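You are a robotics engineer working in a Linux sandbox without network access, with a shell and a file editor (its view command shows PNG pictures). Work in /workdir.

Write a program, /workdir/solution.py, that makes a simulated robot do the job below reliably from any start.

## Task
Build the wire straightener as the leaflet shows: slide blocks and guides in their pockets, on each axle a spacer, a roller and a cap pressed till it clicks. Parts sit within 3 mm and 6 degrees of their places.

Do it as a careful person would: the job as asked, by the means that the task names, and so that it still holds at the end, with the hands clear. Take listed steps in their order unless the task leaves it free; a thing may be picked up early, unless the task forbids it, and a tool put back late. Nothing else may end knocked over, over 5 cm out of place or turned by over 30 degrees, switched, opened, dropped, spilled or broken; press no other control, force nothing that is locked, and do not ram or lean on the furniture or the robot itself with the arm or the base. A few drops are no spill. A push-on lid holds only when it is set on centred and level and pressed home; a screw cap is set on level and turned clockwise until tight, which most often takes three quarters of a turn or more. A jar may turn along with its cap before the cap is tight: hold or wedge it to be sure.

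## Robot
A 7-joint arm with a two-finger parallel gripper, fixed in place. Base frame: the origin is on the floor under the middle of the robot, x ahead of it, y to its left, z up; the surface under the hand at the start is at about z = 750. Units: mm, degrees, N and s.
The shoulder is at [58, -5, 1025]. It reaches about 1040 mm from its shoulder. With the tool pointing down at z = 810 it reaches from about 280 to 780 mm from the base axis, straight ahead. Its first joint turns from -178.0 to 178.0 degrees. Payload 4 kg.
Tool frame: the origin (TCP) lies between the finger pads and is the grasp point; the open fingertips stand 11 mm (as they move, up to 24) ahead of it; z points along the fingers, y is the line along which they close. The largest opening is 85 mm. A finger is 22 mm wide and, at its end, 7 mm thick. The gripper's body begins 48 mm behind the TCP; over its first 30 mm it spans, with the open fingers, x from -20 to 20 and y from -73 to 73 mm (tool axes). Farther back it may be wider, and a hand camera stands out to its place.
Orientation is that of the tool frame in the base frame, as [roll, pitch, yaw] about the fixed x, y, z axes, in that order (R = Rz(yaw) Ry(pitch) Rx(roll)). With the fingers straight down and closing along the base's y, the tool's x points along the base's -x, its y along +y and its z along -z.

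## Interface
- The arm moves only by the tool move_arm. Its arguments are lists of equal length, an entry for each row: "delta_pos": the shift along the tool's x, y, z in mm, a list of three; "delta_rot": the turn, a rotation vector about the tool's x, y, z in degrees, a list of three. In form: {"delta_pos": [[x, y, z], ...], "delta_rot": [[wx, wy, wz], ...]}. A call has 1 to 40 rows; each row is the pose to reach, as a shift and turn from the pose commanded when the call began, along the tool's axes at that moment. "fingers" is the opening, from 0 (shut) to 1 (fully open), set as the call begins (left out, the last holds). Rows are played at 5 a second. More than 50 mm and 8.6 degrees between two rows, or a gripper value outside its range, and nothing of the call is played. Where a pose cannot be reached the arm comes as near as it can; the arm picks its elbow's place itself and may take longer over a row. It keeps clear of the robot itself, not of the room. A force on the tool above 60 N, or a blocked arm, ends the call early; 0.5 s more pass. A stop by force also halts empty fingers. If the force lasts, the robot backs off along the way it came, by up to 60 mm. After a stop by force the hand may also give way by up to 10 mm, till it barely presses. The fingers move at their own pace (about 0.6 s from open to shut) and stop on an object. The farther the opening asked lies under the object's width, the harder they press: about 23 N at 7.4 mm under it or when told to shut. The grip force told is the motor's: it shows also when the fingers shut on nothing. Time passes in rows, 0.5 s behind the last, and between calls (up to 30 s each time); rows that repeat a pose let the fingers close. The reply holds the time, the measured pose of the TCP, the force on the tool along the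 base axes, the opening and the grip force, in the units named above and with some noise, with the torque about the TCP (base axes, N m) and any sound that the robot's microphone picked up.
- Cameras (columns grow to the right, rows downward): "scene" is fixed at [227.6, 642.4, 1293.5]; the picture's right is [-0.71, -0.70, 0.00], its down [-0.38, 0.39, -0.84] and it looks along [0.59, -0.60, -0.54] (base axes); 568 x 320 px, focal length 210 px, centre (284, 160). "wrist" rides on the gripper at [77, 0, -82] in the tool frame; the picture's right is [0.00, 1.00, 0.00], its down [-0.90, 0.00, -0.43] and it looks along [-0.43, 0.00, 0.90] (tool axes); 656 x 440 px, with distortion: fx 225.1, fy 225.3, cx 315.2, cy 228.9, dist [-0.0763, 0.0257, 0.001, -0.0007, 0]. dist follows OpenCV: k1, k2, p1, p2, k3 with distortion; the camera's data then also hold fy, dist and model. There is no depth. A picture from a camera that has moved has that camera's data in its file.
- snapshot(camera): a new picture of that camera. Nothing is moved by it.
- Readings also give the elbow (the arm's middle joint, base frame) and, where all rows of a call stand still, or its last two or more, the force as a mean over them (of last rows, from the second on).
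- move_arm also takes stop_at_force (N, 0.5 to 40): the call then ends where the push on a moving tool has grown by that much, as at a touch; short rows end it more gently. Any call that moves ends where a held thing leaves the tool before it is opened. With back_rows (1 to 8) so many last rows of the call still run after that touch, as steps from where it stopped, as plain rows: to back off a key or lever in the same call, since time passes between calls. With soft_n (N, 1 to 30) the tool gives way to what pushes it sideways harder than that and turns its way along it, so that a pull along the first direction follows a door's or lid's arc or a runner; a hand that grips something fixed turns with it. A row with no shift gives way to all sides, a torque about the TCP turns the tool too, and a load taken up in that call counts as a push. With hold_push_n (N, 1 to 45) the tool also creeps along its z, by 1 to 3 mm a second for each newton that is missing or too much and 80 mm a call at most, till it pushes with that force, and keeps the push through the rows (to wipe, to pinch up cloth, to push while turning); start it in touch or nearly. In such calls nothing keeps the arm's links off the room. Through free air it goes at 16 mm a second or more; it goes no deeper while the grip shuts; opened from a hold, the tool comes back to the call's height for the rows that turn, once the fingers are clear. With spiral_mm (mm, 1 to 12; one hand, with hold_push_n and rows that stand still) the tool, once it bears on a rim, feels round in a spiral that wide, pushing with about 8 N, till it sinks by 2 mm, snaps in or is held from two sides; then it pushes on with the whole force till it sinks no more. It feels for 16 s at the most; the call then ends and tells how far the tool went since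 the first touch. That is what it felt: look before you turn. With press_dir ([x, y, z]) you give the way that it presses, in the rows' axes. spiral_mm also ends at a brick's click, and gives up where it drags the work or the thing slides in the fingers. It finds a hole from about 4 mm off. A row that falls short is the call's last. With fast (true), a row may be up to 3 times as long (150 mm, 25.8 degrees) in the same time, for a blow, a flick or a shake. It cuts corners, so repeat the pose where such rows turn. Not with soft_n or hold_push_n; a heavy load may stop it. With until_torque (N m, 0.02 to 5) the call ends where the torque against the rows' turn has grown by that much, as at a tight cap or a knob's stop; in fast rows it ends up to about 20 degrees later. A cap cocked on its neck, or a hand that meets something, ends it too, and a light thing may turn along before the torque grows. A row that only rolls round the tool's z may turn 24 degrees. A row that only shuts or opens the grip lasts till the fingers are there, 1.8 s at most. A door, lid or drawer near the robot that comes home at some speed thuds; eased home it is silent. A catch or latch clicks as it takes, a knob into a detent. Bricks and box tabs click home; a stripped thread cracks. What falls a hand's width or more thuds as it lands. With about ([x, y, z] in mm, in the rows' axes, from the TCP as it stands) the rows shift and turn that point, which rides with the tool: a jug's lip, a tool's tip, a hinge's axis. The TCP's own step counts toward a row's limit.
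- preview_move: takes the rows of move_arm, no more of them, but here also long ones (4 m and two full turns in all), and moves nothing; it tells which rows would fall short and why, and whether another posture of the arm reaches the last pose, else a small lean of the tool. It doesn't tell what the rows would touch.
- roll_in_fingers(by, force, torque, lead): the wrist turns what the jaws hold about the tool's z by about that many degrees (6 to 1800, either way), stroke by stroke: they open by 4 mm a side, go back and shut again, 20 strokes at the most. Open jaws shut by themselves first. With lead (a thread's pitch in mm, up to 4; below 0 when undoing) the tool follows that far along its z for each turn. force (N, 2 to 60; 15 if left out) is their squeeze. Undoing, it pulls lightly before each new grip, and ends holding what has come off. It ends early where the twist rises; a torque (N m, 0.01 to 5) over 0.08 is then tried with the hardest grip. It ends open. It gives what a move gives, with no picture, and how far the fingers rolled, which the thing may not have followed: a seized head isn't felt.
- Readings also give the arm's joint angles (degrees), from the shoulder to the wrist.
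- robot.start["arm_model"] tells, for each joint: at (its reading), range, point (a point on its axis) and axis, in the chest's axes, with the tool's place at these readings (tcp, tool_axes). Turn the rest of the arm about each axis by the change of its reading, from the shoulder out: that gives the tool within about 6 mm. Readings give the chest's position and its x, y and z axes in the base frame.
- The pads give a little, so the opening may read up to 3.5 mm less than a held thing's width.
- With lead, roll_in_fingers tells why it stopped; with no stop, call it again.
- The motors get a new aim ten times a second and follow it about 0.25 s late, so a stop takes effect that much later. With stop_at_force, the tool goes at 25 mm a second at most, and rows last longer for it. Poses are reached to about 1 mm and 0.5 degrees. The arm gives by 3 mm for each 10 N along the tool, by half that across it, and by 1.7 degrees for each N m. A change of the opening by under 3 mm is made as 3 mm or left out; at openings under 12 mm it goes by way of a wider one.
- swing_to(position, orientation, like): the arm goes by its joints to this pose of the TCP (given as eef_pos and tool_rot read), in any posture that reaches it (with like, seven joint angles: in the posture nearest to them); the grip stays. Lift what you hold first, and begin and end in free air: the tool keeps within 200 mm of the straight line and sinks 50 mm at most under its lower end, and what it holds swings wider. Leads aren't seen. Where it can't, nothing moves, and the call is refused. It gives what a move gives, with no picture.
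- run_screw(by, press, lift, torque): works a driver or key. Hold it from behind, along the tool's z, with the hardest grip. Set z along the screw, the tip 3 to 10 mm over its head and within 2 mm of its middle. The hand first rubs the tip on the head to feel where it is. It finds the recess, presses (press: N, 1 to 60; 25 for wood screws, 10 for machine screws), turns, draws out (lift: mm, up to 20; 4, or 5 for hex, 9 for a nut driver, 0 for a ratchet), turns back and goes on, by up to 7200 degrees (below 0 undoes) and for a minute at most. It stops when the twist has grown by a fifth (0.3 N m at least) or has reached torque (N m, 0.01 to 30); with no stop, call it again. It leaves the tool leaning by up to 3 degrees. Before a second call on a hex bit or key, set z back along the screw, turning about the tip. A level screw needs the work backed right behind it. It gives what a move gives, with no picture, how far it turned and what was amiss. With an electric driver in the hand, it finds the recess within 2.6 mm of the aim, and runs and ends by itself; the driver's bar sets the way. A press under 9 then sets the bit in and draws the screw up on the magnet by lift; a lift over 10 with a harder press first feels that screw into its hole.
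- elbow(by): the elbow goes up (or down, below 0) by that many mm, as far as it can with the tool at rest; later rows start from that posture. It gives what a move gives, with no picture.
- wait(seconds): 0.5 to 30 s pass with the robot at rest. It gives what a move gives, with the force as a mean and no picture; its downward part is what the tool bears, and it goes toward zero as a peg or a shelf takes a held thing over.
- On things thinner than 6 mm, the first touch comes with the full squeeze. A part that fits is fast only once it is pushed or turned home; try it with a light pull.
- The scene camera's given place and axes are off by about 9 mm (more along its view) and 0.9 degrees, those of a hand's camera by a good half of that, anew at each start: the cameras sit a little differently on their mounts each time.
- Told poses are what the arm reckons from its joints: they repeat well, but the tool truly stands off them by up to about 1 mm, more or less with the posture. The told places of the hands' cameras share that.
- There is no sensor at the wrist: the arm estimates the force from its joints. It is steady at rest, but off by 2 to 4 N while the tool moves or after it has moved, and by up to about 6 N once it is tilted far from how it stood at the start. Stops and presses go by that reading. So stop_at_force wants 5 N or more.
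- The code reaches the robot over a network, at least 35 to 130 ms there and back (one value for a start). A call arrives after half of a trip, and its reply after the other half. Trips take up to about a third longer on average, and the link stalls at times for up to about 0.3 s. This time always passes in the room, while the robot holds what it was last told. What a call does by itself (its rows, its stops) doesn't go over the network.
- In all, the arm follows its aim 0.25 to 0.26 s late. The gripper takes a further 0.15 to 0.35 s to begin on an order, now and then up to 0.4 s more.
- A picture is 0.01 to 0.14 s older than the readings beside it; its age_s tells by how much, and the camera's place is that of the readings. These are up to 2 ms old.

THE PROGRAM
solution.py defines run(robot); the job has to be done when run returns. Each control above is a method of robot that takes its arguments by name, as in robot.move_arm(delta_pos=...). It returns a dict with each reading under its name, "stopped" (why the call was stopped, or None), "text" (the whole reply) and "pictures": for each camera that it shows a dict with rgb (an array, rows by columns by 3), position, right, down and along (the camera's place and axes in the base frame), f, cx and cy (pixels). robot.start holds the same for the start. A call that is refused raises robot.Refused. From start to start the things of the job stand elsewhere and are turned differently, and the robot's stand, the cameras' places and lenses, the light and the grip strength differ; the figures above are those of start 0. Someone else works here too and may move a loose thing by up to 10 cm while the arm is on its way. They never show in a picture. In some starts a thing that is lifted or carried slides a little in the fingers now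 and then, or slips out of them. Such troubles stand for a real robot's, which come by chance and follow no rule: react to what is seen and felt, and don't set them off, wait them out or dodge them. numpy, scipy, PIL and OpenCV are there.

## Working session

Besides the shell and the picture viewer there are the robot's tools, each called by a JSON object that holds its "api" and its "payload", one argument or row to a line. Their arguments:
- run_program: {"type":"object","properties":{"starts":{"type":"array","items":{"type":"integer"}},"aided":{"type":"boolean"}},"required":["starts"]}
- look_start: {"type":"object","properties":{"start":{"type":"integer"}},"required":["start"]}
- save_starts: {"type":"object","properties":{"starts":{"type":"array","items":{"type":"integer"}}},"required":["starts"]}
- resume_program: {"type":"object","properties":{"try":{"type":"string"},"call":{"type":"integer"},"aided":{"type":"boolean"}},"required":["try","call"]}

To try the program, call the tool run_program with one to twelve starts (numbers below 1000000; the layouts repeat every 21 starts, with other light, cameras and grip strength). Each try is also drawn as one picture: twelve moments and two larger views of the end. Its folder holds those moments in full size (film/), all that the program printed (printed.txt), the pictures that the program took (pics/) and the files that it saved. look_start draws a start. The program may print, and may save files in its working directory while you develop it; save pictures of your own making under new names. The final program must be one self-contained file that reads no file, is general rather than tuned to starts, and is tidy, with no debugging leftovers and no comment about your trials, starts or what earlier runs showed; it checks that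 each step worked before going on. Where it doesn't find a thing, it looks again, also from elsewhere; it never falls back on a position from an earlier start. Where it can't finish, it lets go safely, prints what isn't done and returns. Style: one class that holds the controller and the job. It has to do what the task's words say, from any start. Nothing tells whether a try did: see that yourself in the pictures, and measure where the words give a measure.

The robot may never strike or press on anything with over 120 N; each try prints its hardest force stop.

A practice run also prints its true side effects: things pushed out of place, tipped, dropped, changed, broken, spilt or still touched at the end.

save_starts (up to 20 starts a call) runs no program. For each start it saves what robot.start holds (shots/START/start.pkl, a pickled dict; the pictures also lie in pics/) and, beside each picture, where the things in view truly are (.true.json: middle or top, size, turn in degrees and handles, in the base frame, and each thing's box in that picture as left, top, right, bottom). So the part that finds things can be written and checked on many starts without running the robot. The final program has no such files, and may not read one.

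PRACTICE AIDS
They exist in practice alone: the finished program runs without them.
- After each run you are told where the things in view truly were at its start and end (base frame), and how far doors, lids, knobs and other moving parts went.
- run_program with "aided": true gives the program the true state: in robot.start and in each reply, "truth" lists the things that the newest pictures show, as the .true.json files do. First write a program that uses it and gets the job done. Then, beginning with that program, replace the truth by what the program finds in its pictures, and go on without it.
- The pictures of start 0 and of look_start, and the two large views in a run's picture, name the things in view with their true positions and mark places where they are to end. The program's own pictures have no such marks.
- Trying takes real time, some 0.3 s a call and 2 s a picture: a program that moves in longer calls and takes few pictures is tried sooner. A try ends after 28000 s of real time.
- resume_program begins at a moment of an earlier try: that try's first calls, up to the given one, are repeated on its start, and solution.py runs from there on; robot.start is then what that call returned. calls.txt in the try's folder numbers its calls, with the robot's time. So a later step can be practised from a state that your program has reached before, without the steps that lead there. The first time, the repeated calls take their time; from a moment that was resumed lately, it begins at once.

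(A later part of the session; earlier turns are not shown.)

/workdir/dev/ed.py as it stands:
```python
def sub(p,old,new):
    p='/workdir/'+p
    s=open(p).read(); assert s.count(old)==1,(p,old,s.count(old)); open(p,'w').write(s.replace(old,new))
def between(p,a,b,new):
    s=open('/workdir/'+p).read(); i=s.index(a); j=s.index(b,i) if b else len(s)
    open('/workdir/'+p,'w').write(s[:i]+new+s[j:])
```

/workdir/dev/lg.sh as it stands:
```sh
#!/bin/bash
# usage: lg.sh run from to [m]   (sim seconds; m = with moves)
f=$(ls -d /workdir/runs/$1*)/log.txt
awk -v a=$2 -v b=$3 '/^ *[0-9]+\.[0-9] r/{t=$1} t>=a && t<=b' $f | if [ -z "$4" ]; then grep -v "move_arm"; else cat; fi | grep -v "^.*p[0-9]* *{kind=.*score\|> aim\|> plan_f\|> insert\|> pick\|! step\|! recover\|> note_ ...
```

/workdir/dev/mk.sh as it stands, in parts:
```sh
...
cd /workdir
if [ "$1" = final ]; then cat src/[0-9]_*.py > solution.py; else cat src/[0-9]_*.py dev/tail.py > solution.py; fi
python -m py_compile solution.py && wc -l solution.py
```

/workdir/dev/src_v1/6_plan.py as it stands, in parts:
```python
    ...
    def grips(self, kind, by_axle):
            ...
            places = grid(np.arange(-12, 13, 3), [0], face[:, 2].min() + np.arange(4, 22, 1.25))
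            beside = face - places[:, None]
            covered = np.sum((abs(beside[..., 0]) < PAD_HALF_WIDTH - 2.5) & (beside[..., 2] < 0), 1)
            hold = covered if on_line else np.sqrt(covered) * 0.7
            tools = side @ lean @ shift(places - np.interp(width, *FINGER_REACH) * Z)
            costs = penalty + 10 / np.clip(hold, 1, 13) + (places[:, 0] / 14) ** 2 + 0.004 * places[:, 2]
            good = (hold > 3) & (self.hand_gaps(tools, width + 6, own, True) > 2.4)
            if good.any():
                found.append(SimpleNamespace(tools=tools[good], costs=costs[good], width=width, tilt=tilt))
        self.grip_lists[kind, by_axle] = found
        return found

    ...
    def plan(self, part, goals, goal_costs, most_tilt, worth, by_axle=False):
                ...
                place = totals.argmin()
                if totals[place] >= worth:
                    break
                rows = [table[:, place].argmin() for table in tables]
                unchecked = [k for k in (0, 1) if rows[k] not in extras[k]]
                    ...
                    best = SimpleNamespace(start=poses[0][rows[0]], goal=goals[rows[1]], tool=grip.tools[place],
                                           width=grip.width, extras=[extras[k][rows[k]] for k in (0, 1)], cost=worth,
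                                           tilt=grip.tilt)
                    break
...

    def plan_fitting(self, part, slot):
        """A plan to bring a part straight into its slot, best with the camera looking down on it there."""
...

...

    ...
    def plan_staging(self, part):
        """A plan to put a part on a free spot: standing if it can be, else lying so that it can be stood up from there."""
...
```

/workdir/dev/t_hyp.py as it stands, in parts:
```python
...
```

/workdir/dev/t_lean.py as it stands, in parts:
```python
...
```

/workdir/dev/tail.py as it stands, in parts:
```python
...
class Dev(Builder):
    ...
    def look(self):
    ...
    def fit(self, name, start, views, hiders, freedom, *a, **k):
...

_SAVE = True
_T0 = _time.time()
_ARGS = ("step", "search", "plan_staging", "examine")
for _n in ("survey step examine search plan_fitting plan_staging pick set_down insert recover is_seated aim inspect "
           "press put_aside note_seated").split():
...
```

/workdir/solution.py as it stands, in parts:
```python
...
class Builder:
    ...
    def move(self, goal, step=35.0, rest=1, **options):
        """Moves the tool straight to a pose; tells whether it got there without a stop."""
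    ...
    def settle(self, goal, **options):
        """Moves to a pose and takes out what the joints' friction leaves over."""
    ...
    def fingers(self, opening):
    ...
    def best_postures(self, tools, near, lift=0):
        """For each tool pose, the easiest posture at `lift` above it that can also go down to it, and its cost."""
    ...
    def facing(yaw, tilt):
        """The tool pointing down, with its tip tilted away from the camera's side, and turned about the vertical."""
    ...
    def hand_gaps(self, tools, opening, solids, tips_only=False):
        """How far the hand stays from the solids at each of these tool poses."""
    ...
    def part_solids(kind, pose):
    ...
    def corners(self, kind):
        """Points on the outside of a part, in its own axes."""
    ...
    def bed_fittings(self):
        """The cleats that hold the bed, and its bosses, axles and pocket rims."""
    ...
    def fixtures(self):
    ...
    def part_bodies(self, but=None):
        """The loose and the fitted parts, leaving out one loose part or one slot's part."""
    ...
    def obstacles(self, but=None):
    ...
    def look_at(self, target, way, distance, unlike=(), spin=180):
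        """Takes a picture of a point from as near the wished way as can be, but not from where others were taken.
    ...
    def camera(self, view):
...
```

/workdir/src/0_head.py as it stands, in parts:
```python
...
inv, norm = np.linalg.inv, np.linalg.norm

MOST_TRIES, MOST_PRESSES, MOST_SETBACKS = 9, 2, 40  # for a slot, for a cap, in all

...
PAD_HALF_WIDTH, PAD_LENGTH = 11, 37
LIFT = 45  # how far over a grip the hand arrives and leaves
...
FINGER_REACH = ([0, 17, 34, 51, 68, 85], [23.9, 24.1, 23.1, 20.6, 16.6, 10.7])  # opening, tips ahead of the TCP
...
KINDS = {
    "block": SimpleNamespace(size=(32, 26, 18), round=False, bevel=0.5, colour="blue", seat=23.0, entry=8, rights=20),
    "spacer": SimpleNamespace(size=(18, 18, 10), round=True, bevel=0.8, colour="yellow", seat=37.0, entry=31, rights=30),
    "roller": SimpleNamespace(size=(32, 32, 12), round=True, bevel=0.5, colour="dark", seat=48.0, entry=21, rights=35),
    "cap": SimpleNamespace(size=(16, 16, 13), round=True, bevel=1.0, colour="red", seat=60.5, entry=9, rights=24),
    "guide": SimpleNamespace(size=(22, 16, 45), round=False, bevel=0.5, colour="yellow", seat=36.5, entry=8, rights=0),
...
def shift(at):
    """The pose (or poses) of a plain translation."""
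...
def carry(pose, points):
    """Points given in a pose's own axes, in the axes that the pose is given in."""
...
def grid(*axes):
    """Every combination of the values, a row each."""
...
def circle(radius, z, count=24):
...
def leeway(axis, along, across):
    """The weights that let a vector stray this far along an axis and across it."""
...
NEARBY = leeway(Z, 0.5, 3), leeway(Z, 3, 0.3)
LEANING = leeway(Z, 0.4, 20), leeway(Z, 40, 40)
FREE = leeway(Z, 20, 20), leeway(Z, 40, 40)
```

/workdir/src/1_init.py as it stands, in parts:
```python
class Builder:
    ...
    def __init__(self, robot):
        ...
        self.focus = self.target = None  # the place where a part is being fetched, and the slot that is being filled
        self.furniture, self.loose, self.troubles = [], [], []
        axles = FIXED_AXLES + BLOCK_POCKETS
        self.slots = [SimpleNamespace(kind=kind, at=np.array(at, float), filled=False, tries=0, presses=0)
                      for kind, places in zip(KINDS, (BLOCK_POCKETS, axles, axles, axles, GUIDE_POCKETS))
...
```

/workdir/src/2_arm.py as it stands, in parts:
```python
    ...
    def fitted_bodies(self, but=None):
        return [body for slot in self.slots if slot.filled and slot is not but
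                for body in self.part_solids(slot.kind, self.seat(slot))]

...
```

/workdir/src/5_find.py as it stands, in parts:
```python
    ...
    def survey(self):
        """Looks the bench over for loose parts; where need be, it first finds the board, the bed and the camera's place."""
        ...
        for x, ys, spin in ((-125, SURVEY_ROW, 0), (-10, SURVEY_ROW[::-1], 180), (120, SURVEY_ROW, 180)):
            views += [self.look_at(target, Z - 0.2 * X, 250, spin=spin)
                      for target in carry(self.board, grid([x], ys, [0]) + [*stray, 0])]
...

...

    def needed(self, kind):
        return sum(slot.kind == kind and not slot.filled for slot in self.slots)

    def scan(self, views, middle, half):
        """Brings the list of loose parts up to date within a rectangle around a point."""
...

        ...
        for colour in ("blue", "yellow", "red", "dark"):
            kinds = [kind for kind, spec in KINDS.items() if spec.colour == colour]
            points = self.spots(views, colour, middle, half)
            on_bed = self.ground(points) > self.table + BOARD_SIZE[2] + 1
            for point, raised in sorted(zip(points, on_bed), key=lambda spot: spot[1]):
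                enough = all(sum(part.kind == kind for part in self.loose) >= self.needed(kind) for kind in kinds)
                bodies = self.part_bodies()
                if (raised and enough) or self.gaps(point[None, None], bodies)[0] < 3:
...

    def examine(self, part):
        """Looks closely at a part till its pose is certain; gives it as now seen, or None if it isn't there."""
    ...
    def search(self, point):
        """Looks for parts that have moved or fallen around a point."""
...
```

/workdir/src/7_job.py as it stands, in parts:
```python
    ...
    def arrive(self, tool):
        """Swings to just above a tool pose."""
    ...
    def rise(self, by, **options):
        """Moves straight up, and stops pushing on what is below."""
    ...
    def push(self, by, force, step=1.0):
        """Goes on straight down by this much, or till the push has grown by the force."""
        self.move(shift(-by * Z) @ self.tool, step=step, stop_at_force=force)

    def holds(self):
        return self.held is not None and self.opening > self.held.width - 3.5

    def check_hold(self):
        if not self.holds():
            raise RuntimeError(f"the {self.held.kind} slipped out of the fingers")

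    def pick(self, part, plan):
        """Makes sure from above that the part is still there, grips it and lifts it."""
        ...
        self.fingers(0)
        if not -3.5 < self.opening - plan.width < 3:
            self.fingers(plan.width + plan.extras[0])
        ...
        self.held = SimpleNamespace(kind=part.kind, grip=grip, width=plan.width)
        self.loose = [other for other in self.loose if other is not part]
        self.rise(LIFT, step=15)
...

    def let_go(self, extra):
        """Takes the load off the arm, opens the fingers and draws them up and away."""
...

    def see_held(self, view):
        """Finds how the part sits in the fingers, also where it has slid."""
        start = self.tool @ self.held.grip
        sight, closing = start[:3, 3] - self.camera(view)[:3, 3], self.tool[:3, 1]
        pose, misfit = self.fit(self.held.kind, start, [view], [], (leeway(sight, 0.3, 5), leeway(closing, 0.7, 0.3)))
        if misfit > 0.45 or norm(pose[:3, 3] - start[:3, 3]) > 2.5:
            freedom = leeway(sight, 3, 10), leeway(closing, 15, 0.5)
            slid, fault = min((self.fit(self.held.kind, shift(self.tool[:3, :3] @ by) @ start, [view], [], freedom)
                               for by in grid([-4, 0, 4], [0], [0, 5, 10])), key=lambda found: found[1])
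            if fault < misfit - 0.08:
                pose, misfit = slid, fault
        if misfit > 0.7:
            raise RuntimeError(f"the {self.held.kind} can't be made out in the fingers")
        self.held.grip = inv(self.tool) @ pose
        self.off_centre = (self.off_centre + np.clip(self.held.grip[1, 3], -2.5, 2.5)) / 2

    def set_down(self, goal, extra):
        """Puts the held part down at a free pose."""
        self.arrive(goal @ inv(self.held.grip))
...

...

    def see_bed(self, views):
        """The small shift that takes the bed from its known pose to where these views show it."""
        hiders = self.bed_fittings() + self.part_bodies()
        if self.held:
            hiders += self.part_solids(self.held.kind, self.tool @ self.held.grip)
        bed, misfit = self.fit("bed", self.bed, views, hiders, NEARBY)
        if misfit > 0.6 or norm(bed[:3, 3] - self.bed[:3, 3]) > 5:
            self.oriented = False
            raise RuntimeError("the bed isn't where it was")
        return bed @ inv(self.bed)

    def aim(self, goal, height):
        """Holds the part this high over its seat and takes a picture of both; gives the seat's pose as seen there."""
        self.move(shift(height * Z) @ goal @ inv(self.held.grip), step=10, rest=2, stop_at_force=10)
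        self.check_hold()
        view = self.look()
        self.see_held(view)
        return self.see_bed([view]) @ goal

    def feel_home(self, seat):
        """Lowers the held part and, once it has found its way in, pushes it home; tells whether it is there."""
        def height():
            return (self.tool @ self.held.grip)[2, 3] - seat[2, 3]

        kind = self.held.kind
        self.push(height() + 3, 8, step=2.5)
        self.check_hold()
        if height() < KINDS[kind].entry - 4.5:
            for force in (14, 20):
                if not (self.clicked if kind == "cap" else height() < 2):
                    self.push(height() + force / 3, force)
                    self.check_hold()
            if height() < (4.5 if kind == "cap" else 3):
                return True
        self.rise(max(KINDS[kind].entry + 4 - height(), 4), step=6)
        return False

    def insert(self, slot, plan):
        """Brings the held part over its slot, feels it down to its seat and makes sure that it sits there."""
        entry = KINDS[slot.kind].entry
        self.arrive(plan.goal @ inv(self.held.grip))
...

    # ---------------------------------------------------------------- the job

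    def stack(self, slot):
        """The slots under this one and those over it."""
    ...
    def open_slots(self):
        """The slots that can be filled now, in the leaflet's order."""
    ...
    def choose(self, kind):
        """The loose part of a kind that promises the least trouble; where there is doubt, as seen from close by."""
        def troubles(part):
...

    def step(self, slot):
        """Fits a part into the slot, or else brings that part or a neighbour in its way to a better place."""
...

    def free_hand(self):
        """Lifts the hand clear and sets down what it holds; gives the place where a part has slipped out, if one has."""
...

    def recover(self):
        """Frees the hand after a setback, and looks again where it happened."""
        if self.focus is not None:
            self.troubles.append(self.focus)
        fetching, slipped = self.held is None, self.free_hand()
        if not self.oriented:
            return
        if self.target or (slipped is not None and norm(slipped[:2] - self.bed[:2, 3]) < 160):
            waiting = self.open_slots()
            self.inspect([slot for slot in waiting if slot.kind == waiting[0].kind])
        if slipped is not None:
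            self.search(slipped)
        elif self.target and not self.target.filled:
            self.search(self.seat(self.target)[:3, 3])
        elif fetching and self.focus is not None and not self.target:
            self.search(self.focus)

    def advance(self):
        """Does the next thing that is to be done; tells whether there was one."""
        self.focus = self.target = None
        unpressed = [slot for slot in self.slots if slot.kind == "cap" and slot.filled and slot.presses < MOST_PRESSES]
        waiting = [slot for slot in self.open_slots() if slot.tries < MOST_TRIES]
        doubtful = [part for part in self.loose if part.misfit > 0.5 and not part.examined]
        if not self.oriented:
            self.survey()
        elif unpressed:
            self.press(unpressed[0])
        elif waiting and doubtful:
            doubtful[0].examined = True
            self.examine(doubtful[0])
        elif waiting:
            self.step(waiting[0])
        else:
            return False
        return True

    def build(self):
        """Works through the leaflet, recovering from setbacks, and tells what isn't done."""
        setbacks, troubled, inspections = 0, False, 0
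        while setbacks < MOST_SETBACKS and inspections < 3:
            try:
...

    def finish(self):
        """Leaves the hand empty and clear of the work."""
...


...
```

```bash
cd /workdir; export OMP_NUM_THREADS=1 OPENBLAS_NUM_THREADS=1; grep -B3 -A1 "snap" runs/010_start4/log.txt | cut -c1-170 | head -24; python - <<'EOF'
import sys; sys.path.insert(0,'dev')
from ed import *
J='src/7_job.py'
between(J,'    def holds(self):','    def pick(','''    def check_hold(self):
        if abs(self.opening - self.held.width) > 1.5:
            raise RuntimeError(f"the {self.held.kind} slipped in the fingers, or out of them")

''')
sub(J,'''        """Goes on straight down by this much, or till the push has grown by the force."""
        self.move(shift(-by * Z) @ self.tool, step=step, stop_at_force=force)
''','''        """Goes on down by this much, or till the push has grown by the force; tells whether something bore it."""
        return not self.move(shift(-by * Z) @ self.tool, step=step, stop_at_force=force) or self.lag > 2.5
''')
between(J,'''        if not -3.5 < self.opening - plan.width''','''        self.loose = [other''','''        if not -2.5 < self.opening - plan.width < 1.5:
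            self.fingers(plan.width + plan.extras[0])
            raise RuntimeError(f"the grip on the {part.kind} is wrong")
        grip = inv(self.tool) @ pose
        grip[1, 3] = self.off_centre
        self.held = SimpleNamespace(kind=part.kind, grip=grip, width=self.opening)
''')
between(J,'    def see_held(','    def set_down(','''    def see_held(self, view):
        """Finds how the part sits in the fingers, also where it has slid; tells whether it could be made out."""
        kind, start = self.held.kind, self.tool @ self.held.grip
        sight, closing = start[:3, 3] - self.camera(view)[:3, 3], self.tool[:3, 1]
        pose, misfit = self.fit(kind, start, [view], [], (leeway(sight, 0.3, 5), leeway(closing, 0.7, 0.3)))
        if misfit > 0.45 or norm(pose[:3, 3] - start[:3, 3]) > 2.5:
            freedom = leeway(sight, 3, 10), leeway(closing, 15, 0.5)
            slid, fault = min((self.fit(kind, shift(self.tool[:3, :3] @ by) @ start, [view], [], freedom)
                               for by in grid([-4, 0, 4], [0], [0, 5, 10])), key=lambda found: found[1])
            if fault < min(misfit - 0.08, 0.4):
                pose, misfit = slid, fault
        if misfit > 0.55:
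            return False
        self.held.grip = inv(self.tool) @ pose
        self.off_centre = (self.off_centre + np.clip(self.held.grip[1, 3], -2.5, 2.5)) / 2
        return True

''')
between(J,'    def see_bed(','    # ---------------------------------------------------------------- the job','''    def see_bed(self, views):
        """The small shift that takes the bed from its known pose to where these views show it, if they do."""
        hiders = self.bed_fittings() + self.part_bodies()
        if self.held:
            hiders += self.part_solids(self.held.kind, self.tool @ self.held.grip)
        bed, misfit = self.fit("bed", self.bed, views, hiders, NEARBY)
        if misfit < 0.6 and norm(bed[:3, 3] - self.bed[:3, 3]) < 5:
            return bed @ inv(self.bed)
        if len(views) > 1:
            self.oriented = False
            raise RuntimeError("the bed isn't where it was")
        return np.eye(4)

    def feel_home(self, seat):
        """Lowers the held part and, once it has found its way in, pushes it home; tells whether it is there."""
        def height():
            self.check_hold()
            return (self.tool @ self.held.grip)[2, 3] - seat[2, 3]

        kind, entry = self.held.kind, KINDS[self.held.kind].entry
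        if not (self.push(height() - entry + 6, 8, step=1.2) or self.push(height() + 8, 8, step=2.5)):
            raise RuntimeError(f"there is nothing under the {kind}")
        if height() < min(entry - 3.5, 6):
            for force in (14, 20):
                if not (self.clicked if kind == "cap" else height() < 2):
                    self.push(height() + force / 2, force)
            if height() < (4.5 if kind == "cap" else 3):
                return True
        self.rise(max(entry + 7 - height(), 4), step=6)
        return False

    def insert(self, slot, plan):
        """Aims the held part at its slot by a picture of both, feels it down to its seat and sees that it sits there."""
        kind, entry = slot.kind, KINDS[slot.kind].entry
        self.arrive(plan.goal @ inv(self.held.grip))
        self.target, self.clicked = slot, False
        for attempt in range(MOST_MISSES):
            self.check_hold()
            self.move(shift((entry + 7) * Z) @ plan.goal @ inv(self.held.grip), step=10, rest=2, stop_at_force=10)
            self.check_hold()
            view = self.look()
            if not self.see_held(view) and attempt:
                raise RuntimeError(f"the {kind} can't be made out in the fingers")
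            seat = shift(AIM_OFFSETS[slot.misses % len(AIM_OFFSETS)]) @ self.see_bed([view]) @ plan.goal
            if not self.settle(shift((entry + 4) * Z) @ seat @ inv(self.held.grip), stop_at_force=8):
                raise RuntimeError(f"the {kind} didn't get over its place")
            if self.feel_home(seat):
                self.let_go(plan.extras[1])
                slot.presses = MOST_PRESSES if self.clicked else 0
                self.note_seated([slot], [self.look()])
                if not slot.filled:
                    raise RuntimeError(f"the {kind} isn't seen in its place")
                return
            slot.misses += 1
        raise RuntimeError(f"the {kind} won't go in")

    def press(self, slot):
        """Presses a cap with the lower edge of the shut fingertips till it clicks."""
        self.fingers(0)
        top = self.seat(slot)[:3, 3] + KINDS["cap"].size[2] / 2 * Z
        yaws, tilts = grid(np.arange(0, 360, 20), [-30, -20, -12, -4, 4, 12, 20, 30]).T
        edges = np.outer(np.sign(tilts), (PAD_HALF_WIDTH - 1) * X) + np.interp(0, *FINGER_REACH) * Z
        tools = shift(top) @ self.facing(yaws, tilts) @ shift(-edges)
        costs = self.best_postures(tools, self.joints, LIFT)[1] + (tilts / 30) ** 2
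        tool = tools[np.argmin(costs + 10 * (self.hand_gaps(tools, 0, self.obstacles(slot)) < 3))]
        self.arrive(tool)
        self.clicked = False
        self.settle(shift(8 * Z) @ tool, step=10, stop_at_force=8)
        slot.presses += 1
        self.push(22 + 8 * slot.presses, 14 + 8 * slot.presses)
        self.rise(LIFT, step=12)
        if self.clicked:
            slot.presses = MOST_PRESSES

    def note_seated(self, slots, views):
        """Notes which of these slots the views show filled."""
        moved = self.see_bed(views)
        for slot in slots:
            seat = moved @ self.seat(slot)
            pose, misfit = self.fit(slot.kind, seat, views, self.fixtures() + self.fitted_bodies(slot), NEARBY)
            slot.filled = (misfit < (0.66 if slot.kind == "roller" else 0.76)
                           and norm(pose[:3, 3] - seat[:3, 3]) < (3.8 if len(views) > 1 else 5.5))

    def inspect(self):
        """Looks at the bed from several sides: which of the uppermost slots are filled, and what lies loose there."""
        views, middle = [], self.bed[:3, 3] + 40 * Z
        for way in (Z - 0.5 * Y, Z - 0.6 * X, Z + 0.5 * Y):
            views.append(self.look_at(middle + 80 * way[1] * Y, way, 190, views))
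        self.note_seated([slot for slot in self.open_slots() if slot.tries], views)
        self.note_seated([slot for slot in self.slots
                          if slot.filled and not any(over.filled for over in self.stack(slot)[1])], views)
        if self.lacking():
            self.scan(views, middle, (80, 160))

''')
between(J,'    def step(','    def free_hand(','''    def in_way(self, part, slot):
        """Whether a loose part lies in a slot or over it."""
        seat, size = self.seat(slot)[:3, 3], KINDS[slot.kind].size
        return (norm(part.pose[:2, 3] - seat[:2]) < (size[0] + KINDS[part.kind].size[0]) / 2
                and carry(part.pose, self.corners(part.kind))[:, 2].max() > seat[2] - size[2] / 2)

    def step(self, slot):
        """Fits a part into the slot, or else brings that part, or another that is in the way, to a better place."""
        slot.tries += 1
        part = self.choose(slot.kind)
        hindrances = [other for other in self.loose if other is not part and self.in_way(other, slot)]
        plan = not hindrances and self.plan_fitting(part, slot)
        if plan:
            self.pick(part, plan)
            self.insert(slot, plan)
            return
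        near = sorted((norm(other.pose[:3, 3] - part.pose[:3, 3]), k) for k, other in enumerate(self.loose))
        for other in hindrances or [self.loose[k] for distance, k in near if distance < 70]:
            plan = self.plan_staging(other)
            if plan:
                self.pick(other, plan)
                self.set_down(plan.goal, plan.extras[1])
                return
        self.troubles += [other.pose[:3, 3] for other in hindrances]
        raise RuntimeError(f"there is no way to fetch the {slot.kind}")

''')
sub(J,'''            if not self.holds():
                place''','''            if self.opening < 4:
                place''')
between(J,'    def recover(','    def finish(','''    def recover(self):
        """Frees the hand after a setback, and looks again where it happened."""
        if self.focus is not None:
            self.troubles.append(self.focus)
        fetching, slipped = self.held is None, self.free_hand()
        if not self.oriented:
            return
        if self.target or (slipped is not None and norm(slipped[:2] - self.bed[:2, 3]) < 160):
            self.inspect()
        elif fetching and self.focus is not None:
            self.search(self.focus)
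        if slipped is not None and self.lacking():
            self.search(slipped)
            if self.lacking():
                self.survey()

    def advance(self):
        """Does the next thing that is to be done; tells whether there was one."""
        self.focus = self.target = None
        unpressed = [slot for slot in self.slots if slot.kind == "cap" and slot.filled and slot.presses < MOST_PRESSES]
        waiting = [slot for slot in self.open_slots() if slot.tries < MOST_TRIES]
        doubtful = [part for part in self.loose if part.misfit > 0.5 and not part.examined]
        stage = waiting[0].kind if waiting else None
        if not self.oriented:
            self.survey()
        elif unpressed:
            self.press(unpressed[0])
        elif stage != self.stage:
            self.inspect()
            self.stage = stage
        elif not waiting:
            return False
        elif doubtful:
            doubtful[0].examined = True
            self.examine(doubtful[0])
        else:
            self.step(waiting[0])
        return True

    def build(self):
        """Works through the leaflet, recovering from setbacks, and tells what isn't done."""
        for setbacks in range(MOST_SETBACKS):
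            try:
                if setbacks:
                    self.recover()
                while self.advance():
                    pass
                break
            except RuntimeError as setback:
                print(f"setback: {setback}")
        self.finish()

''')
sub('src/5_find.py','''    def needed(self, kind):
        return sum(slot.kind == kind and not slot.filled for slot in self.slots)
''','''    def lacking(self):
        """The kinds of which fewer loose parts are known than are still needed."""
        return [kind for kind in KINDS if sum(part.kind == kind for part in self.loose)
                < sum(slot.kind == kind and not slot.filled for slot in self.slots)]
''')
sub('src/5_find.py','''            kinds = [kind for kind, spec in KINDS.items() if spec.colour == colour]
''','')
sub('src/5_find.py','''                enough = all(sum(part.kind == kind for part in self.loose) >= self.needed(kind) for kind in kinds)
''','''                enough = all(KINDS[kind].colour != colour for kind in self.lacking())
''')
sub('src/5_find.py','''self.look_at(target, Z - 0.2 * X, 250, spin=spin)''','''self.look_at(target, Z - 0.2 * X + np.append(stray / 100, 0), 250, spin=spin)''')
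sub('src/0_head.py','''MOST_TRIES, MOST_PRESSES, MOST_SETBACKS = 9, 2, 40  # for a slot, for a cap, in all''','''MOST_MISSES, MOST_TRIES, MOST_PRESSES, MOST_SETBACKS = 5, 12, 2, 45  # in a grip, for a slot, for a cap, in all''')
sub('src/0_head.py','''FREE = leeway(Z, 20, 20), leeway(Z, 40, 40)
''','''FREE = leeway(Z, 20, 20), leeway(Z, 40, 40)
# Where a part is aimed, from its slot as seen, after each further miss.
AIM_OFFSETS = np.vstack([0 * Z, 0 * Z, circle(1.4, 0, 6)[[0, 3, 1, 4, 2, 5]], 0 * Z, circle(2.8, 0, 8)])
''')
sub('src/1_init.py','''filled=False, tries=0, presses=0)''','''filled=False, tries=0, misses=0, presses=0)''')
sub('src/1_init.py','''        self.furniture, self.loose''','''        self.stage = "block"  # the kind of part that is being fitted
        self.furniture, self.loose''')
sub('src/6_plan.py',''', cost=worth,
                                           tilt=grip.tilt)''',''')''')
sub('src/6_plan.py','''width=width, tilt=tilt))''','''width=width))''')
sub('dev/tail.py','''recover is_seated aim inspect''','''recover feel_home inspect''')
sub('dev/tail.py','''_SAVE = True''','''_SAVE = True
MOST_SETBACKS = 12''')
EOF
dev/mk.sh; python -m pyflakes solution.py 2>/dev/null
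```

```text
        #272 move_arm [ 0.5 -1.6  4.5] {'stop_at_force': 8} -> [749.  196.3 855.5] F[-1.2  0.3 -0.1] w15.6  
        #273 move_arm [ 0.1 -0.4  0.7] {'stop_at_force': 8} -> [749.4 196.8 854.4] F[-1.   0.4 -0.2] w15.6  
        #274 move_arm [-1.2  0.  15.1] {'stop_at_force': 8} -> [749.9 197.1 844.6] F[-2.7 -0.3  5.7] w15.6  
        #275 move_arm [-0.6 -0.   7.4] {'stop_at_force': 14} -> [749.5 196.7 843.3] F[-6.4 -2.3 14.5] w15.6  snap
        #276 move_arm [ 0.2  0.  -2.2] {} -> [749.6 196.7 843.3] F[-5.1 -1.9 11.6] w15.6  
--
 501.2 r560 #289 p63   < aim <[749.8 130.1 821.2] z[  1   0 100] yaw-80>
        #290 move_arm [ 0.2 -2.2  4. ] {'stop_at_force': 8} -> [748.6 130.7 854. ] F[-0.1  0.2 -0.4] w15.6  
        #291 move_arm [-1.1  0.  15.1] {'stop_at_force': 8} -> [749.  131.  843.4] F[-0.9 -1.   4.7] w15.6  
        #292 move_arm [-0.6  0.   6.7] {'stop_at_force': 14} -> [748.6 130.5 842.5] F[-5.5 -2.5 12.5] w15.6  snap
        #293 move_arm [ 0.2 -0.  -1.9] {} -> [748.7 130.4 842.4] F[-6.1 -1.9 10.5] w15.6  
--
        #308 move_arm [-0.7 -1.8  3. ] {'stop_at_force': 8} -> [748.  64. 855.] F[-0.3  0.4 -0.6] w15.6  
        #309 move_arm [-0.6 -0.4  0. ] {'stop_at_force': 8} -> [747.3  64.6 854.9] F[-0.8  0.  -0.6] w15.6  
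        #310 move_arm [-1.3 -0.  15.4] {'stop_at_force': 8} -> [747.6  64.1 843.8] F[-0.5  1.   4.8] w15.6  
        #311 move_arm [-0.6  0.   6.5] {'stop_at_force': 14} -> [747.3  64.1 842.8] F[-5.1  0.1 12.2] w15.6  snap
        #312 move_arm [ 0.2  0.  -1.8] {} -> [747.4  64.1 842.7] F[-4.4  0.2 10. ] w15.6  
--
        #328 move_arm [ 0.8 -0.7  5.3] {'stop_at_force': 8} -> [721.4 162.7 853.9] F[ 0.3  0.3 -0.3] w15.6  
        #329 move_arm [ 0.3 -0.3 -0.6] {'stop_at_force': 8} -> [721.4 162.7 854.1] F[ 0.2  0.3 -0.2] w15.6  
        #330 move_arm [-1.2  0.1 15. ] {'stop_at_force': 8} -> [721.6 163.6 843.9] F[-1.3  0.4  5. ] w15.6  
        #331 move_arm [-0.6  0.   7. ] {'stop_at_force': 14} -> [721.5 163.9 842.7] F[-4.   0.1 12.3] w15.6  snap
        #332 move_arm [ 0.2 -0.  -1.8] {} -> [721.5 163.9 842.7] F[-3.5  0.2 11.1] w15.6  
--
1516 solution.py
```

```bash
cd /workdir; export OMP_NUM_THREADS=1 OPENBLAS_NUM_THREADS=1; python - <<'EOF'
import sys; sys.path.insert(0,'dev')
from ed import *
J='src/7_job.py'
sub(J,'''            self.fingers(0)
            if self.opening < 4:''','''            self.fingers(0)
            self.held.width = self.opening
            if self.opening < 4:''')
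sub('src/2_arm.py','''if slot.filled and slot is not but
''','''if slot.filled and slot is not but and self.bed is not None
''')
EOF
dev/mk.sh
```

```text
1517 solution.py
```

{"api": "run_program", "payload": {
  "starts": [2,7],
  "aided": true
}}

```text
start 2: the program ran to its end; ended at 1243 s after 680 calls; force stops 0; side effects: none; picture: runs/012_start2/film.png
truly, at the start (base frame, mm): blue slide block middle [553.0, 351.0, 786.0], turned 95.0 degrees; blue slide block middle [547.0, 114.0, 786.0], turned 171.0 degrees; yellow wire guide middle [592.0, -162.0, 761.0], turned 88.0 degrees; yellow wire guide middle [651.0, 272.0, 784.0], turned 125.0 degrees; brass spacer middle [710.0, 13.0, 767.0], turned 176.0 degrees; grooved steel roller middle [550.0, 420.0, 768.0], turned 124.0 degrees; brass spacer middle [461.0, 13.0, 767.0], turned 96.0 degrees; grooved steel roller middle [762.0, 372.0, 768.0], turned -113.0 degrees; brass spacer middle [463.0, 188.0, 767.0], turned 93.0 degrees; grooved steel roller middle [548.0, 491.0, 768.0], turned 104.0 degrees; brass spacer middle [809.0, -204.0, 755.0], turned 79.0 degrees; grooved steel roller middle [472.0, 233.0, 768.0], turned -110.0 degrees; brass spacer middle [501.0, -96.0, 767.0], turned 15.0 degrees; grooved steel roller middle [492.0, 377.0, 768.0], turned 86.0 degrees; red axle cap middle [623.0, -237.0, 756.0], turned -74.0 degrees; red axle cap middle [784.0, -84.0, 768.0], turned -118.0 degrees
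truly, at the end (base frame, mm): blue slide block middle [721.0, 213.0, 800.0], turned 90.0 degrees; blue slide block middle [721.0, 148.0, 800.0], turned 90.0 degrees; yellow wire guide middle [735.0, 69.0, 798.0], turned 90.0 degrees; yellow wire guide middle [735.0, 292.0, 798.0], turned 90.0 degrees; grooved steel roller middle [721.0, 214.0, 810.0], turned -167.0 degrees; grooved steel roller middle [721.0, 148.0, 810.0], turned -55.0 degrees; grooved steel roller middle [750.0, 114.0, 810.0], turned 54.0 degrees; grooved steel roller middle [750.0, 247.0, 810.0], turned -173.0 degrees; grooved steel roller middle [750.0, 180.0, 810.0], turned 36.0 degrees; red axle cap middle [750.0, 180.0, 823.0], turned -24.0 degrees; red axle cap middle [721.0, 213.0, 823.0], turned -48.0 degrees; red axle cap middle [750.0, 114.0, 823.0], turned 5.0 degrees; red axle cap middle [750.0, 246.0, 823.0], turned 5.0 degrees; red axle cap middle [721.0, 148.0, 823.0], turned -144.0 degrees; straightener bed middle [735.0, 180.0, 793.0], turned -90.0 degrees; straightener kit board middle [635.0, 180.0, 759.0], turned -90.0 degrees
camera calibrated on 1995 matches, to 0.16 mm
setback: the block slipped in the fingers, or out of them
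setback: the block didn't get over its place
setback: a swing was cut short: the held thing left the tool; the commanded pose is now the measured one
setback: a swing was cut short: the held thing left the tool; the commanded pose is now the measured one
setback: a swing was cut short: the held thing left the tool; the commanded pose is now the measured one
the straightener is built
sim 1243s calls 680 pics 150 real 1291s

start 7: the program ran to its end; ended at 1226 s after 662 calls; force stops 0; side effects: none; picture: runs/012_start7/film.png
truly, at the start (base frame, mm): blue slide block middle [550.0, 347.0, 786.0], turned -71.0 degrees; blue slide block middle [538.0, 202.0, 786.0], turned -24.0 degrees; yellow wire guide middle [498.0, 80.0, 784.0], turned -174.0 degrees; yellow wire guide middle [691.0, -267.0, 772.0], turned -4.0 degrees; brass spacer middle [482.0, -130.0, 767.0], turned -140.0 degrees; grooved steel roller middle [645.0, 225.0, 768.0], turned 177.0 degrees; brass spacer middle [730.0, -260.0, 759.0], turned 176.0 degrees; grooved steel roller middle [653.0, 297.0, 768.0], turned 39.0 degrees; brass spacer middle [604.0, -292.0, 755.0], turned 156.0 degrees; grooved steel roller middle [468.0, 147.0, 768.0], turned -38.0 degrees; grooved steel roller middle [571.0, 267.0, 768.0], turned 11.0 degrees; brass spacer middle [547.0, 24.0, 767.0], turned 132.0 degrees; grooved steel roller middle [570.0, 147.0, 768.0], turned 180.0 degrees; red axle cap middle [605.0, -70.0, 768.0], turned -56.0 degrees; red axle cap middle [462.0, -2.0, 768.0], turned 127.0 degrees; red axle cap middle [516.0, -195.0, 768.0], turned 64.0 degrees
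truly, at the end (base frame, mm): blue slide block middle [721.0, 47.0, 800.0], turned -90.0 degrees; blue slide block middle [721.0, 113.0, 800.0], turned -90.0 degrees; yellow wire guide middle [736.0, 192.0, 798.0], turned 90.0 degrees; yellow wire guide middle [736.0, -32.0, 798.0], turned 90.0 degrees; grooved steel roller middle [722.0, 47.0, 810.0], turned -108.0 degrees; grooved steel roller middle [721.0, 113.0, 810.0], turned 105.0 degrees; grooved steel roller middle [750.0, 146.0, 810.0], turned -8.0 degrees; grooved steel roller middle [750.0, 80.0, 810.0], turned 10.0 degrees; grooved steel roller middle [750.0, 14.0, 810.0], turned 127.0 degrees; red axle cap middle [750.0, 14.0, 823.0], turned -1.0 degrees; red axle cap middle [750.0, 80.0, 823.0], turned 97.0 degrees; red axle cap middle [750.0, 146.0, 823.0], turned 122.0 degrees; red axle cap middle [721.0, 113.0, 823.0], turned -149.0 degrees; red axle cap middle [721.0, 47.0, 823.0], turned -109.0 degrees; straightener bed middle [735.0, 80.0, 793.0], turned -90.0 degrees; straightener kit board middle [635.0, 80.0, 759.0], turned -90.0 degrees
setback: there is no place to look from
setback: there is no place to look from
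camera calibrated on 1037 matches, to 0.44 mm
setback: the board and the bed can't be made out
camera calibrated on 2806 matches, to 0.29 mm
setback: the fingers met something over the spacer
the straightener is built
sim 1226s calls 662 pics 177 real 1213s
```

```bash
cd /workdir; W=230 dev/lg.sh 012_start7 0 330 m | head -70
```

```text
0.0 #0 p0 > survey 
55.0 #35 p17 ! survey: there is no place to look from
55.0 #35 p17 > recover 
55.0 #35 p17 > survey 
115.5 #70 p34 ! survey: there is no place to look from
115.5 #70 p34 > recover 
115.5 #70 p34 > survey 
175.3 #108 p53 fit board n15 d[-12.9 24.3 0.2] r[ 0.2 -0.5 1.9] m0.83
175.3 #108 p53 ! survey: the board and the bed can't be made out
175.3 #108 p53 > recover 
175.3 #108 p53 > survey 
223.2 #142 p70 fit board n15 d[ 4.3 0.9 -0.2] r[ 0. -0.1 -0.1] m0.15
223.2 #142 p70 fit bed n15 d[ 2.9 -0.1 -0.6] r[-0. 0.1 0. ] m0.14
223.2 #142 p70 > step [{kind=block at=[-14. 33.] tries=0 misses=0}]
223.2 #142 p70 < plan_fitting {start=<[537.6 203. 772.2] z[ 0 0 100] yaw-24> goal=<[720.2 113.7 786.1] z[ 0 0 100] yaw-90> tool=<[ 2.2 0. 25.5] z[ -9 0 -100] yaw90> width=26.00 extras=[14, 14]}
#143 [0. 0. 0.] {'fingers': 0.47058823529411764} -> [676. 366.2 907.8] F[-1.7 0.3 -1.6] w40.7 
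243.3 #145 p71 fit block n1 d[-0. -0.1 -0.2] r[-0. -0. 0.1] m0.21
#146 [-1.6 0. 25.6] {'sf': 10} -> [537.1 201.3 817.4] F[-0.1 -0.3 -1.9] w40.7 
#147 [-2.3 -0.1 19.8] {'sf': 8} -> [536.3 201.1 797. ] F[-1.6 0.2 -1.5] w40.7 
#148 [0. 0. 0.] {'fingers': 0.0} -> [536.5 201. 797.3] F[-1.8 0.9 -0.5] w26.0 
#149 [ 3.8 0.2 -44.3] {} -> [536.3 200.8 841.8] F[-0.9 -0.1 -2.2] w26.0 
#151 [-2.8 -0.3 29.4] {'sf': 10} -> [717.7 113.9 826.7] F[-0.4 0.4 -0.7] w26.0 
256.0 #152 p72 fit block n1 d[-0.6 0.9 0.4] r[-0. 0. -0.] m0.27
256.0 #152 p72 fit bed n1 d[ 1. 0. -0.4] r[ 0. 0. -0.1] m0.05
#153 [1.5 1. 4.2] {'sf': 8} -> [719.4 112.7 823.1] F[ 0.2 0.9 -0.8] w26.0 
257.1 #153 p72 > feel_home 
#154 [-0.9 -0. 10.5] {'sf': 8} -> [719.5 112.8 812.4] F[-0.9 1.2 -3.4] w26.0 
#155 [-0.9 -0.1 9.8] {'sf': 8} -> [719.5 112.7 811.3] F[-2.4 0.1 -1.4] w26.0 STOP
261.1 #155 p72 < feel_home True
#156 [0. 0. 0.] {'fingers': 0.47058823529411764} -> [719.5 112.7 811.3] F[-2.1 0.1 -1.5] w40.0 
#157 [ 3.9 0.2 -44.8] {} -> [719.3 112.6 856.1] F[-1.8 -0.1 -0.3] w40.0 
264.4 #158 p73 fit bed n1 d[ 0.9 0. -0.4] r[ 0.1 0. -0.1] m0.14
264.4 #158 p73 fit block n1 d[-1.2 0.7 0. ] r[-0. -0. 0.2] m0.44
264.4 #158 p73 > step [{kind=block at=[-14. -33.] tries=0 misses=0}]
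264.4 #158 p73 < plan_fitting {start=<[549.7 348.2 772.4] z[ 0 0 100] yaw-71> goal=<[720.1 47.7 786.1] z[ 0 0 100] yaw-90> tool=<[ 2.2 0. 25.5] z[ -9 0 -100] yaw90> width=26.00 extras=[14, 14]}
#159 [0. 0. 0.] {'fingers': 0.47058823529411764} -> [719.2 112.6 855.8] F[-1.7 0. -0.2] w40.0 
269.8 #163 p74 fit block n1 d[ 0.1 -0.3 -0.1] r[ 0. 0. -0.5] m0.15
#164 [-2.2 0.6 24.8] {'sf': 10} -> [547.4 346.8 818. ] F[-1.3 -0.1 -1.2] w40.0 
#165 [-1.4 0.1 20.1] {'sf': 8} -> [548. 346.6 797.8] F[-0.1 0.3 -0.4] w40.0 
#166 [0. 0. 0.] {'fingers': 0.0} -> [548.1 346.5 798.1] F[ 0.4 -0.5 0.3] w26.0 
#167 [ 3.8 -0.2 -44.9] {} -> [548. 347.1 843.6] F[-1.8 -0.1 -1.6] w26.0 
#171 [-2.4 0.2 30.4] {'sf': 10} -> [717.8 47.2 826.6] F[-1. 1.5 -0.6] w26.0 
283.0 #172 p75 fit block n1 d[0.1 0.6 0. ] r[-0. 0. -0.] m0.29
283.0 #172 p75 fit bed n1 d[ 0.9 0.2 -0.1] r[-0. -0. -0.] m0.06
#173 [0.7 0.4 2.9] {'sf': 8} -> [719. 46.9 823.7] F[-1.9 -0.5 -0.3] w26.0 
284.1 #173 p75 > feel_home 
#174 [-0.8 -0. 9.9] {'sf': 8} -> [718.6 47. 814. ] F[-1. 2.5 -2.3] w26.0 
#175 [-0.8 -0. 10.2] {'sf': 8} -> [718.9 47.3 812.2] F[-1.9 1.7 -1.1] w26.0 STOP
288.1 #175 p75 < feel_home True
#176 [0. 0. 0.] {'fingers': 0.47058823529411764} -> [718.9 47.4 812.2] F[-1.7 1.9 -1.5] w40.0 
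#177 [ 3.8 0.1 -44.8] {} -> [718.7 46.6 856.8] F[-0.2 1.2 -0.2] w40.0 
291.4 #178 p76 fit bed n1 d[ 1.1 0.1 -0.5] r[-0.1 0. 0. ] m0.13
291.4 #178 p76 fit block n1 d[-1.2 0.9 0. ] r[-0. 0. 0.] m0.45
291.4 #178 p76 > inspect 
305.1 #184 p79 fit bed n3 d[ 0.3 0.3 -0.6] r[-0. 0.1 -0.1] m0.16
305.1 #184 p79 fit bed n3 d[ 0.3 0.3 -0.6] r[-0. 0.1 -0.1] m0.16
305.1 #184 p79 fit block n3 d[-0.1 0. 0.4] r[-0. -0. -1.6] m0.45
305.1 #184 p79 fit block n3 d[0.2 0.1 0.3] r[ 0. -0. 0.8] m0.44
305.1 #184 p79 > step [{kind=spacer at=[14. 66.] tries=0 misses=0}]
305.1 #184 p79 < plan_fitting {start=<[ 602.9 -291. 756.7] z[ 0 0 100] yaw-156> goal=<[748.2 146.7 800.1] z[ 0 0 100] yaw-80> tool=<[ 1.9 0. 21.9] z[ -9 0 -100] yaw90> width=18.00 extras=[14, 14]}
#185 [0. 0. 0.] {'fingers': 0.3764705882352941} -> [671.2 150.4 894.9] F[-1. 1.7 -2.2] w31.9 
310.2 #187 p80 fit spacer n1 d[ 0.5 -0.1 0. ] r[-0. 0. -0.] m0.16
#188 [-2.2 -0.1 25.2] {'sf': 10} -> [ 601.9 -289.2 798.6] F[-0.8 0.5 -2. ] w31.9 
#189 [-1.4 0.2 19.9] {'sf': 8} -> [ 601.7 -289.5 778.5] F[-1.3 1.5 -0.9] w31.9 
#190 [0. 0. 0.] {'fingers': 0.0} -> [ 601.8 -289.6 778.8] F[-0.8 1. -0.3] w17.6 
#191 [ 3.6 0. -44.7] {} -> [ 601.7 -289.6 823.4] F[-1.2 1.9 -2.3] w17.6 
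#194 [-0.6 0.1 6.7] {'sf': 10} -> [745.8 145.7 860.7] F[-0.8 0. -1.8] w17.6 
322.6 #195 p81 fit spacer n1 d[ 0.5 0.9 -0.4] r[ 0. -0. -0.] m0.22
322.6 #195 p81 fit bed n1 d[ 1.2 0.1 -0.2] r[ 0.1 -0. -0. ] m0.07
#196 [0.8 1.2 3.3] {'sf': 8} -> [746.6 144.2 857.7] F[-0.5 1.4 -1.2] w17.6 
```

```bash
cd /workdir; grep -n "^ *[0-9.]* r.* ! \|< feel_home False\|> survey\|> search\|> examine\|plan_staging {" runs/012_start2/log.txt | grep -v "! step\|! insert.*swing" | cut -c1-170
```

```text
1:   0.0 r0 #0 p0 > survey 
33:  68.5 r67 #45 p19   ! pick: the block slipped in the fingers, or out of them
38:  71.6 r69 #47 p19  > search [[545.8 111.5 841.6]]
85: 106.2 r105 #67 p24   < feel_home False
95: 113.8 r118 #74 p25   < feel_home False
104: 120.3 r130 #80 p26   < feel_home False
111: 124.7 r139 #85 p27   ! insert: the block didn't get over its place
129: 157.3 r163 #100 p30  > examine [{kind=block pose=<[528.9 301.  770.7] z[  0   0 100] yaw-90> misfit=0.00 sure=False examined=False}]
157: 192.3 r191 #120 p34   < feel_home False
166: 199.4 r202 #126 p35   < feel_home False
174: 205.6 r212 #131 p36   < feel_home False
183: 212.6 r223 #137 p37   < feel_home False
201: 230.6 r258 #148 p39  > examine [{kind=block pose=<[549.7 119.2 770.7] z[  0   0 100] yaw173> score=0.11 tilt=0 examined=False misfit=0.16 sure=True}]
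236: 297.6 r311 #181 p47  > examine [{kind=spacer pose=<[459.6  13.5 766.9] z[  0   0 100] yaw86> score=0.11 tilt=0 examined=False misfit=0.13 sure=False}]
318: 405.8 r428 #242 p58  < plan_staging {start=<[ 807.9 -203.1  755.4] z[  0   0 100] yaw105> goal=<[573.9  16.  766.9] z[  0   0 100] yaw-110> tool=<[-3.1  0.  23.1] z[
328: 431.4 r445 #252 p59   ! set_down: a swing was cut short: the held thing left the tool; the commanded pose is now the measured one
333: 434.9 r447 #254 p59  > search [[661.9 -38.3 826. ]]
599: 751.6 r771 #437 p96  > search [[716.2  78.1 901.3]]
674: 839.6 r892 #487 p105  > examine [{kind=cap pose=<[782.6 -83.1 768.3] z[  0   0 100] yaw102> score=0.12 tilt=0 examined=False misfit=0.11 sure=False}]
702: 895.0 r961 #516 p110  > examine [{kind=cap pose=<[645.1   7.5 769.8] z[-71 -71   0] yaw135> score=0.16 tilt=90 examined=False misfit=0.11 sure=False}]
706: 915.7 r983 #526 p115  < plan_staging {start=<[645.3   7.5 770.1] z[73 68  0] yaw133> goal=<[528.9 226.  770.5] z[ 31 -26  91] yaw50> tool=<[-19.8   0.   10.4] z[ 94 
716: 935.7 r1000 #534 p116   ! set_down: a swing was cut short: the held thing left the tool; the commanded pose is now the measured one
721: 939.0 r1002 #536 p116  > search [[628.7  58.6 829.1]]
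726: 949.4 r1013 #542 p119  > examine [{kind=cap pose=<[625.9  75.  769.9] z[-11  99   0] yaw-174> score=0.15 tilt=90 examined=False misfit=0.11 sure=True}]
730: 962.0 r1030 #548 p122  < plan_staging {start=<[625.9  75.3 769.9] z[  10 -100    0] yaw6> goal=<[573.9  76.  769.7] z[-16  13  98] yaw-130> tool=<[-18.2   0.   17. ]
744:1000.9 r1069 #560 p123  > examine [{kind=cap pose=<[573.9  76.  769.7] z[-16  13  98] yaw-130> misfit=0.00 sure=False examined=False}]
808:1091.9 r1173 #610 p134  > examine [{kind=guide pose=<[ 591.4 -160.8  761.6] z[-100    5    0] yaw87> score=0.06 tilt=90 examined=False misfit=0.12 sure=True}]
812:1105.1 r1186 #617 p137  < plan_staging {start=<[ 591.4 -161.   761.7] z[-100    4    0] yaw-92> goal=<[558.9 151.  772.8] z[-17  98   0] yaw-170> tool=<[-26.8   0.   
826:1133.4 r1204 #629 p138  > examine [{kind=guide pose=<[558.9 151.  772.8] z[-17  98   0] yaw-170> misfit=0.00 sure=False examined=False}]
830:1148.9 r1214 #636 p141  < plan_staging {start=<[557.5 150.9 772.8] z[-17  98   0] yaw-170> goal=<[573.9  76.  784.4] z[  0   0 100] yaw-10> tool=<[-16.    0.   20.2] 
844:1182.6 r1239 #649 p142  > examine [{kind=guide pose=<[573.9  76.  784.4] z[  0   0 100] yaw-10> misfit=0.00 sure=False examined=False}]
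```

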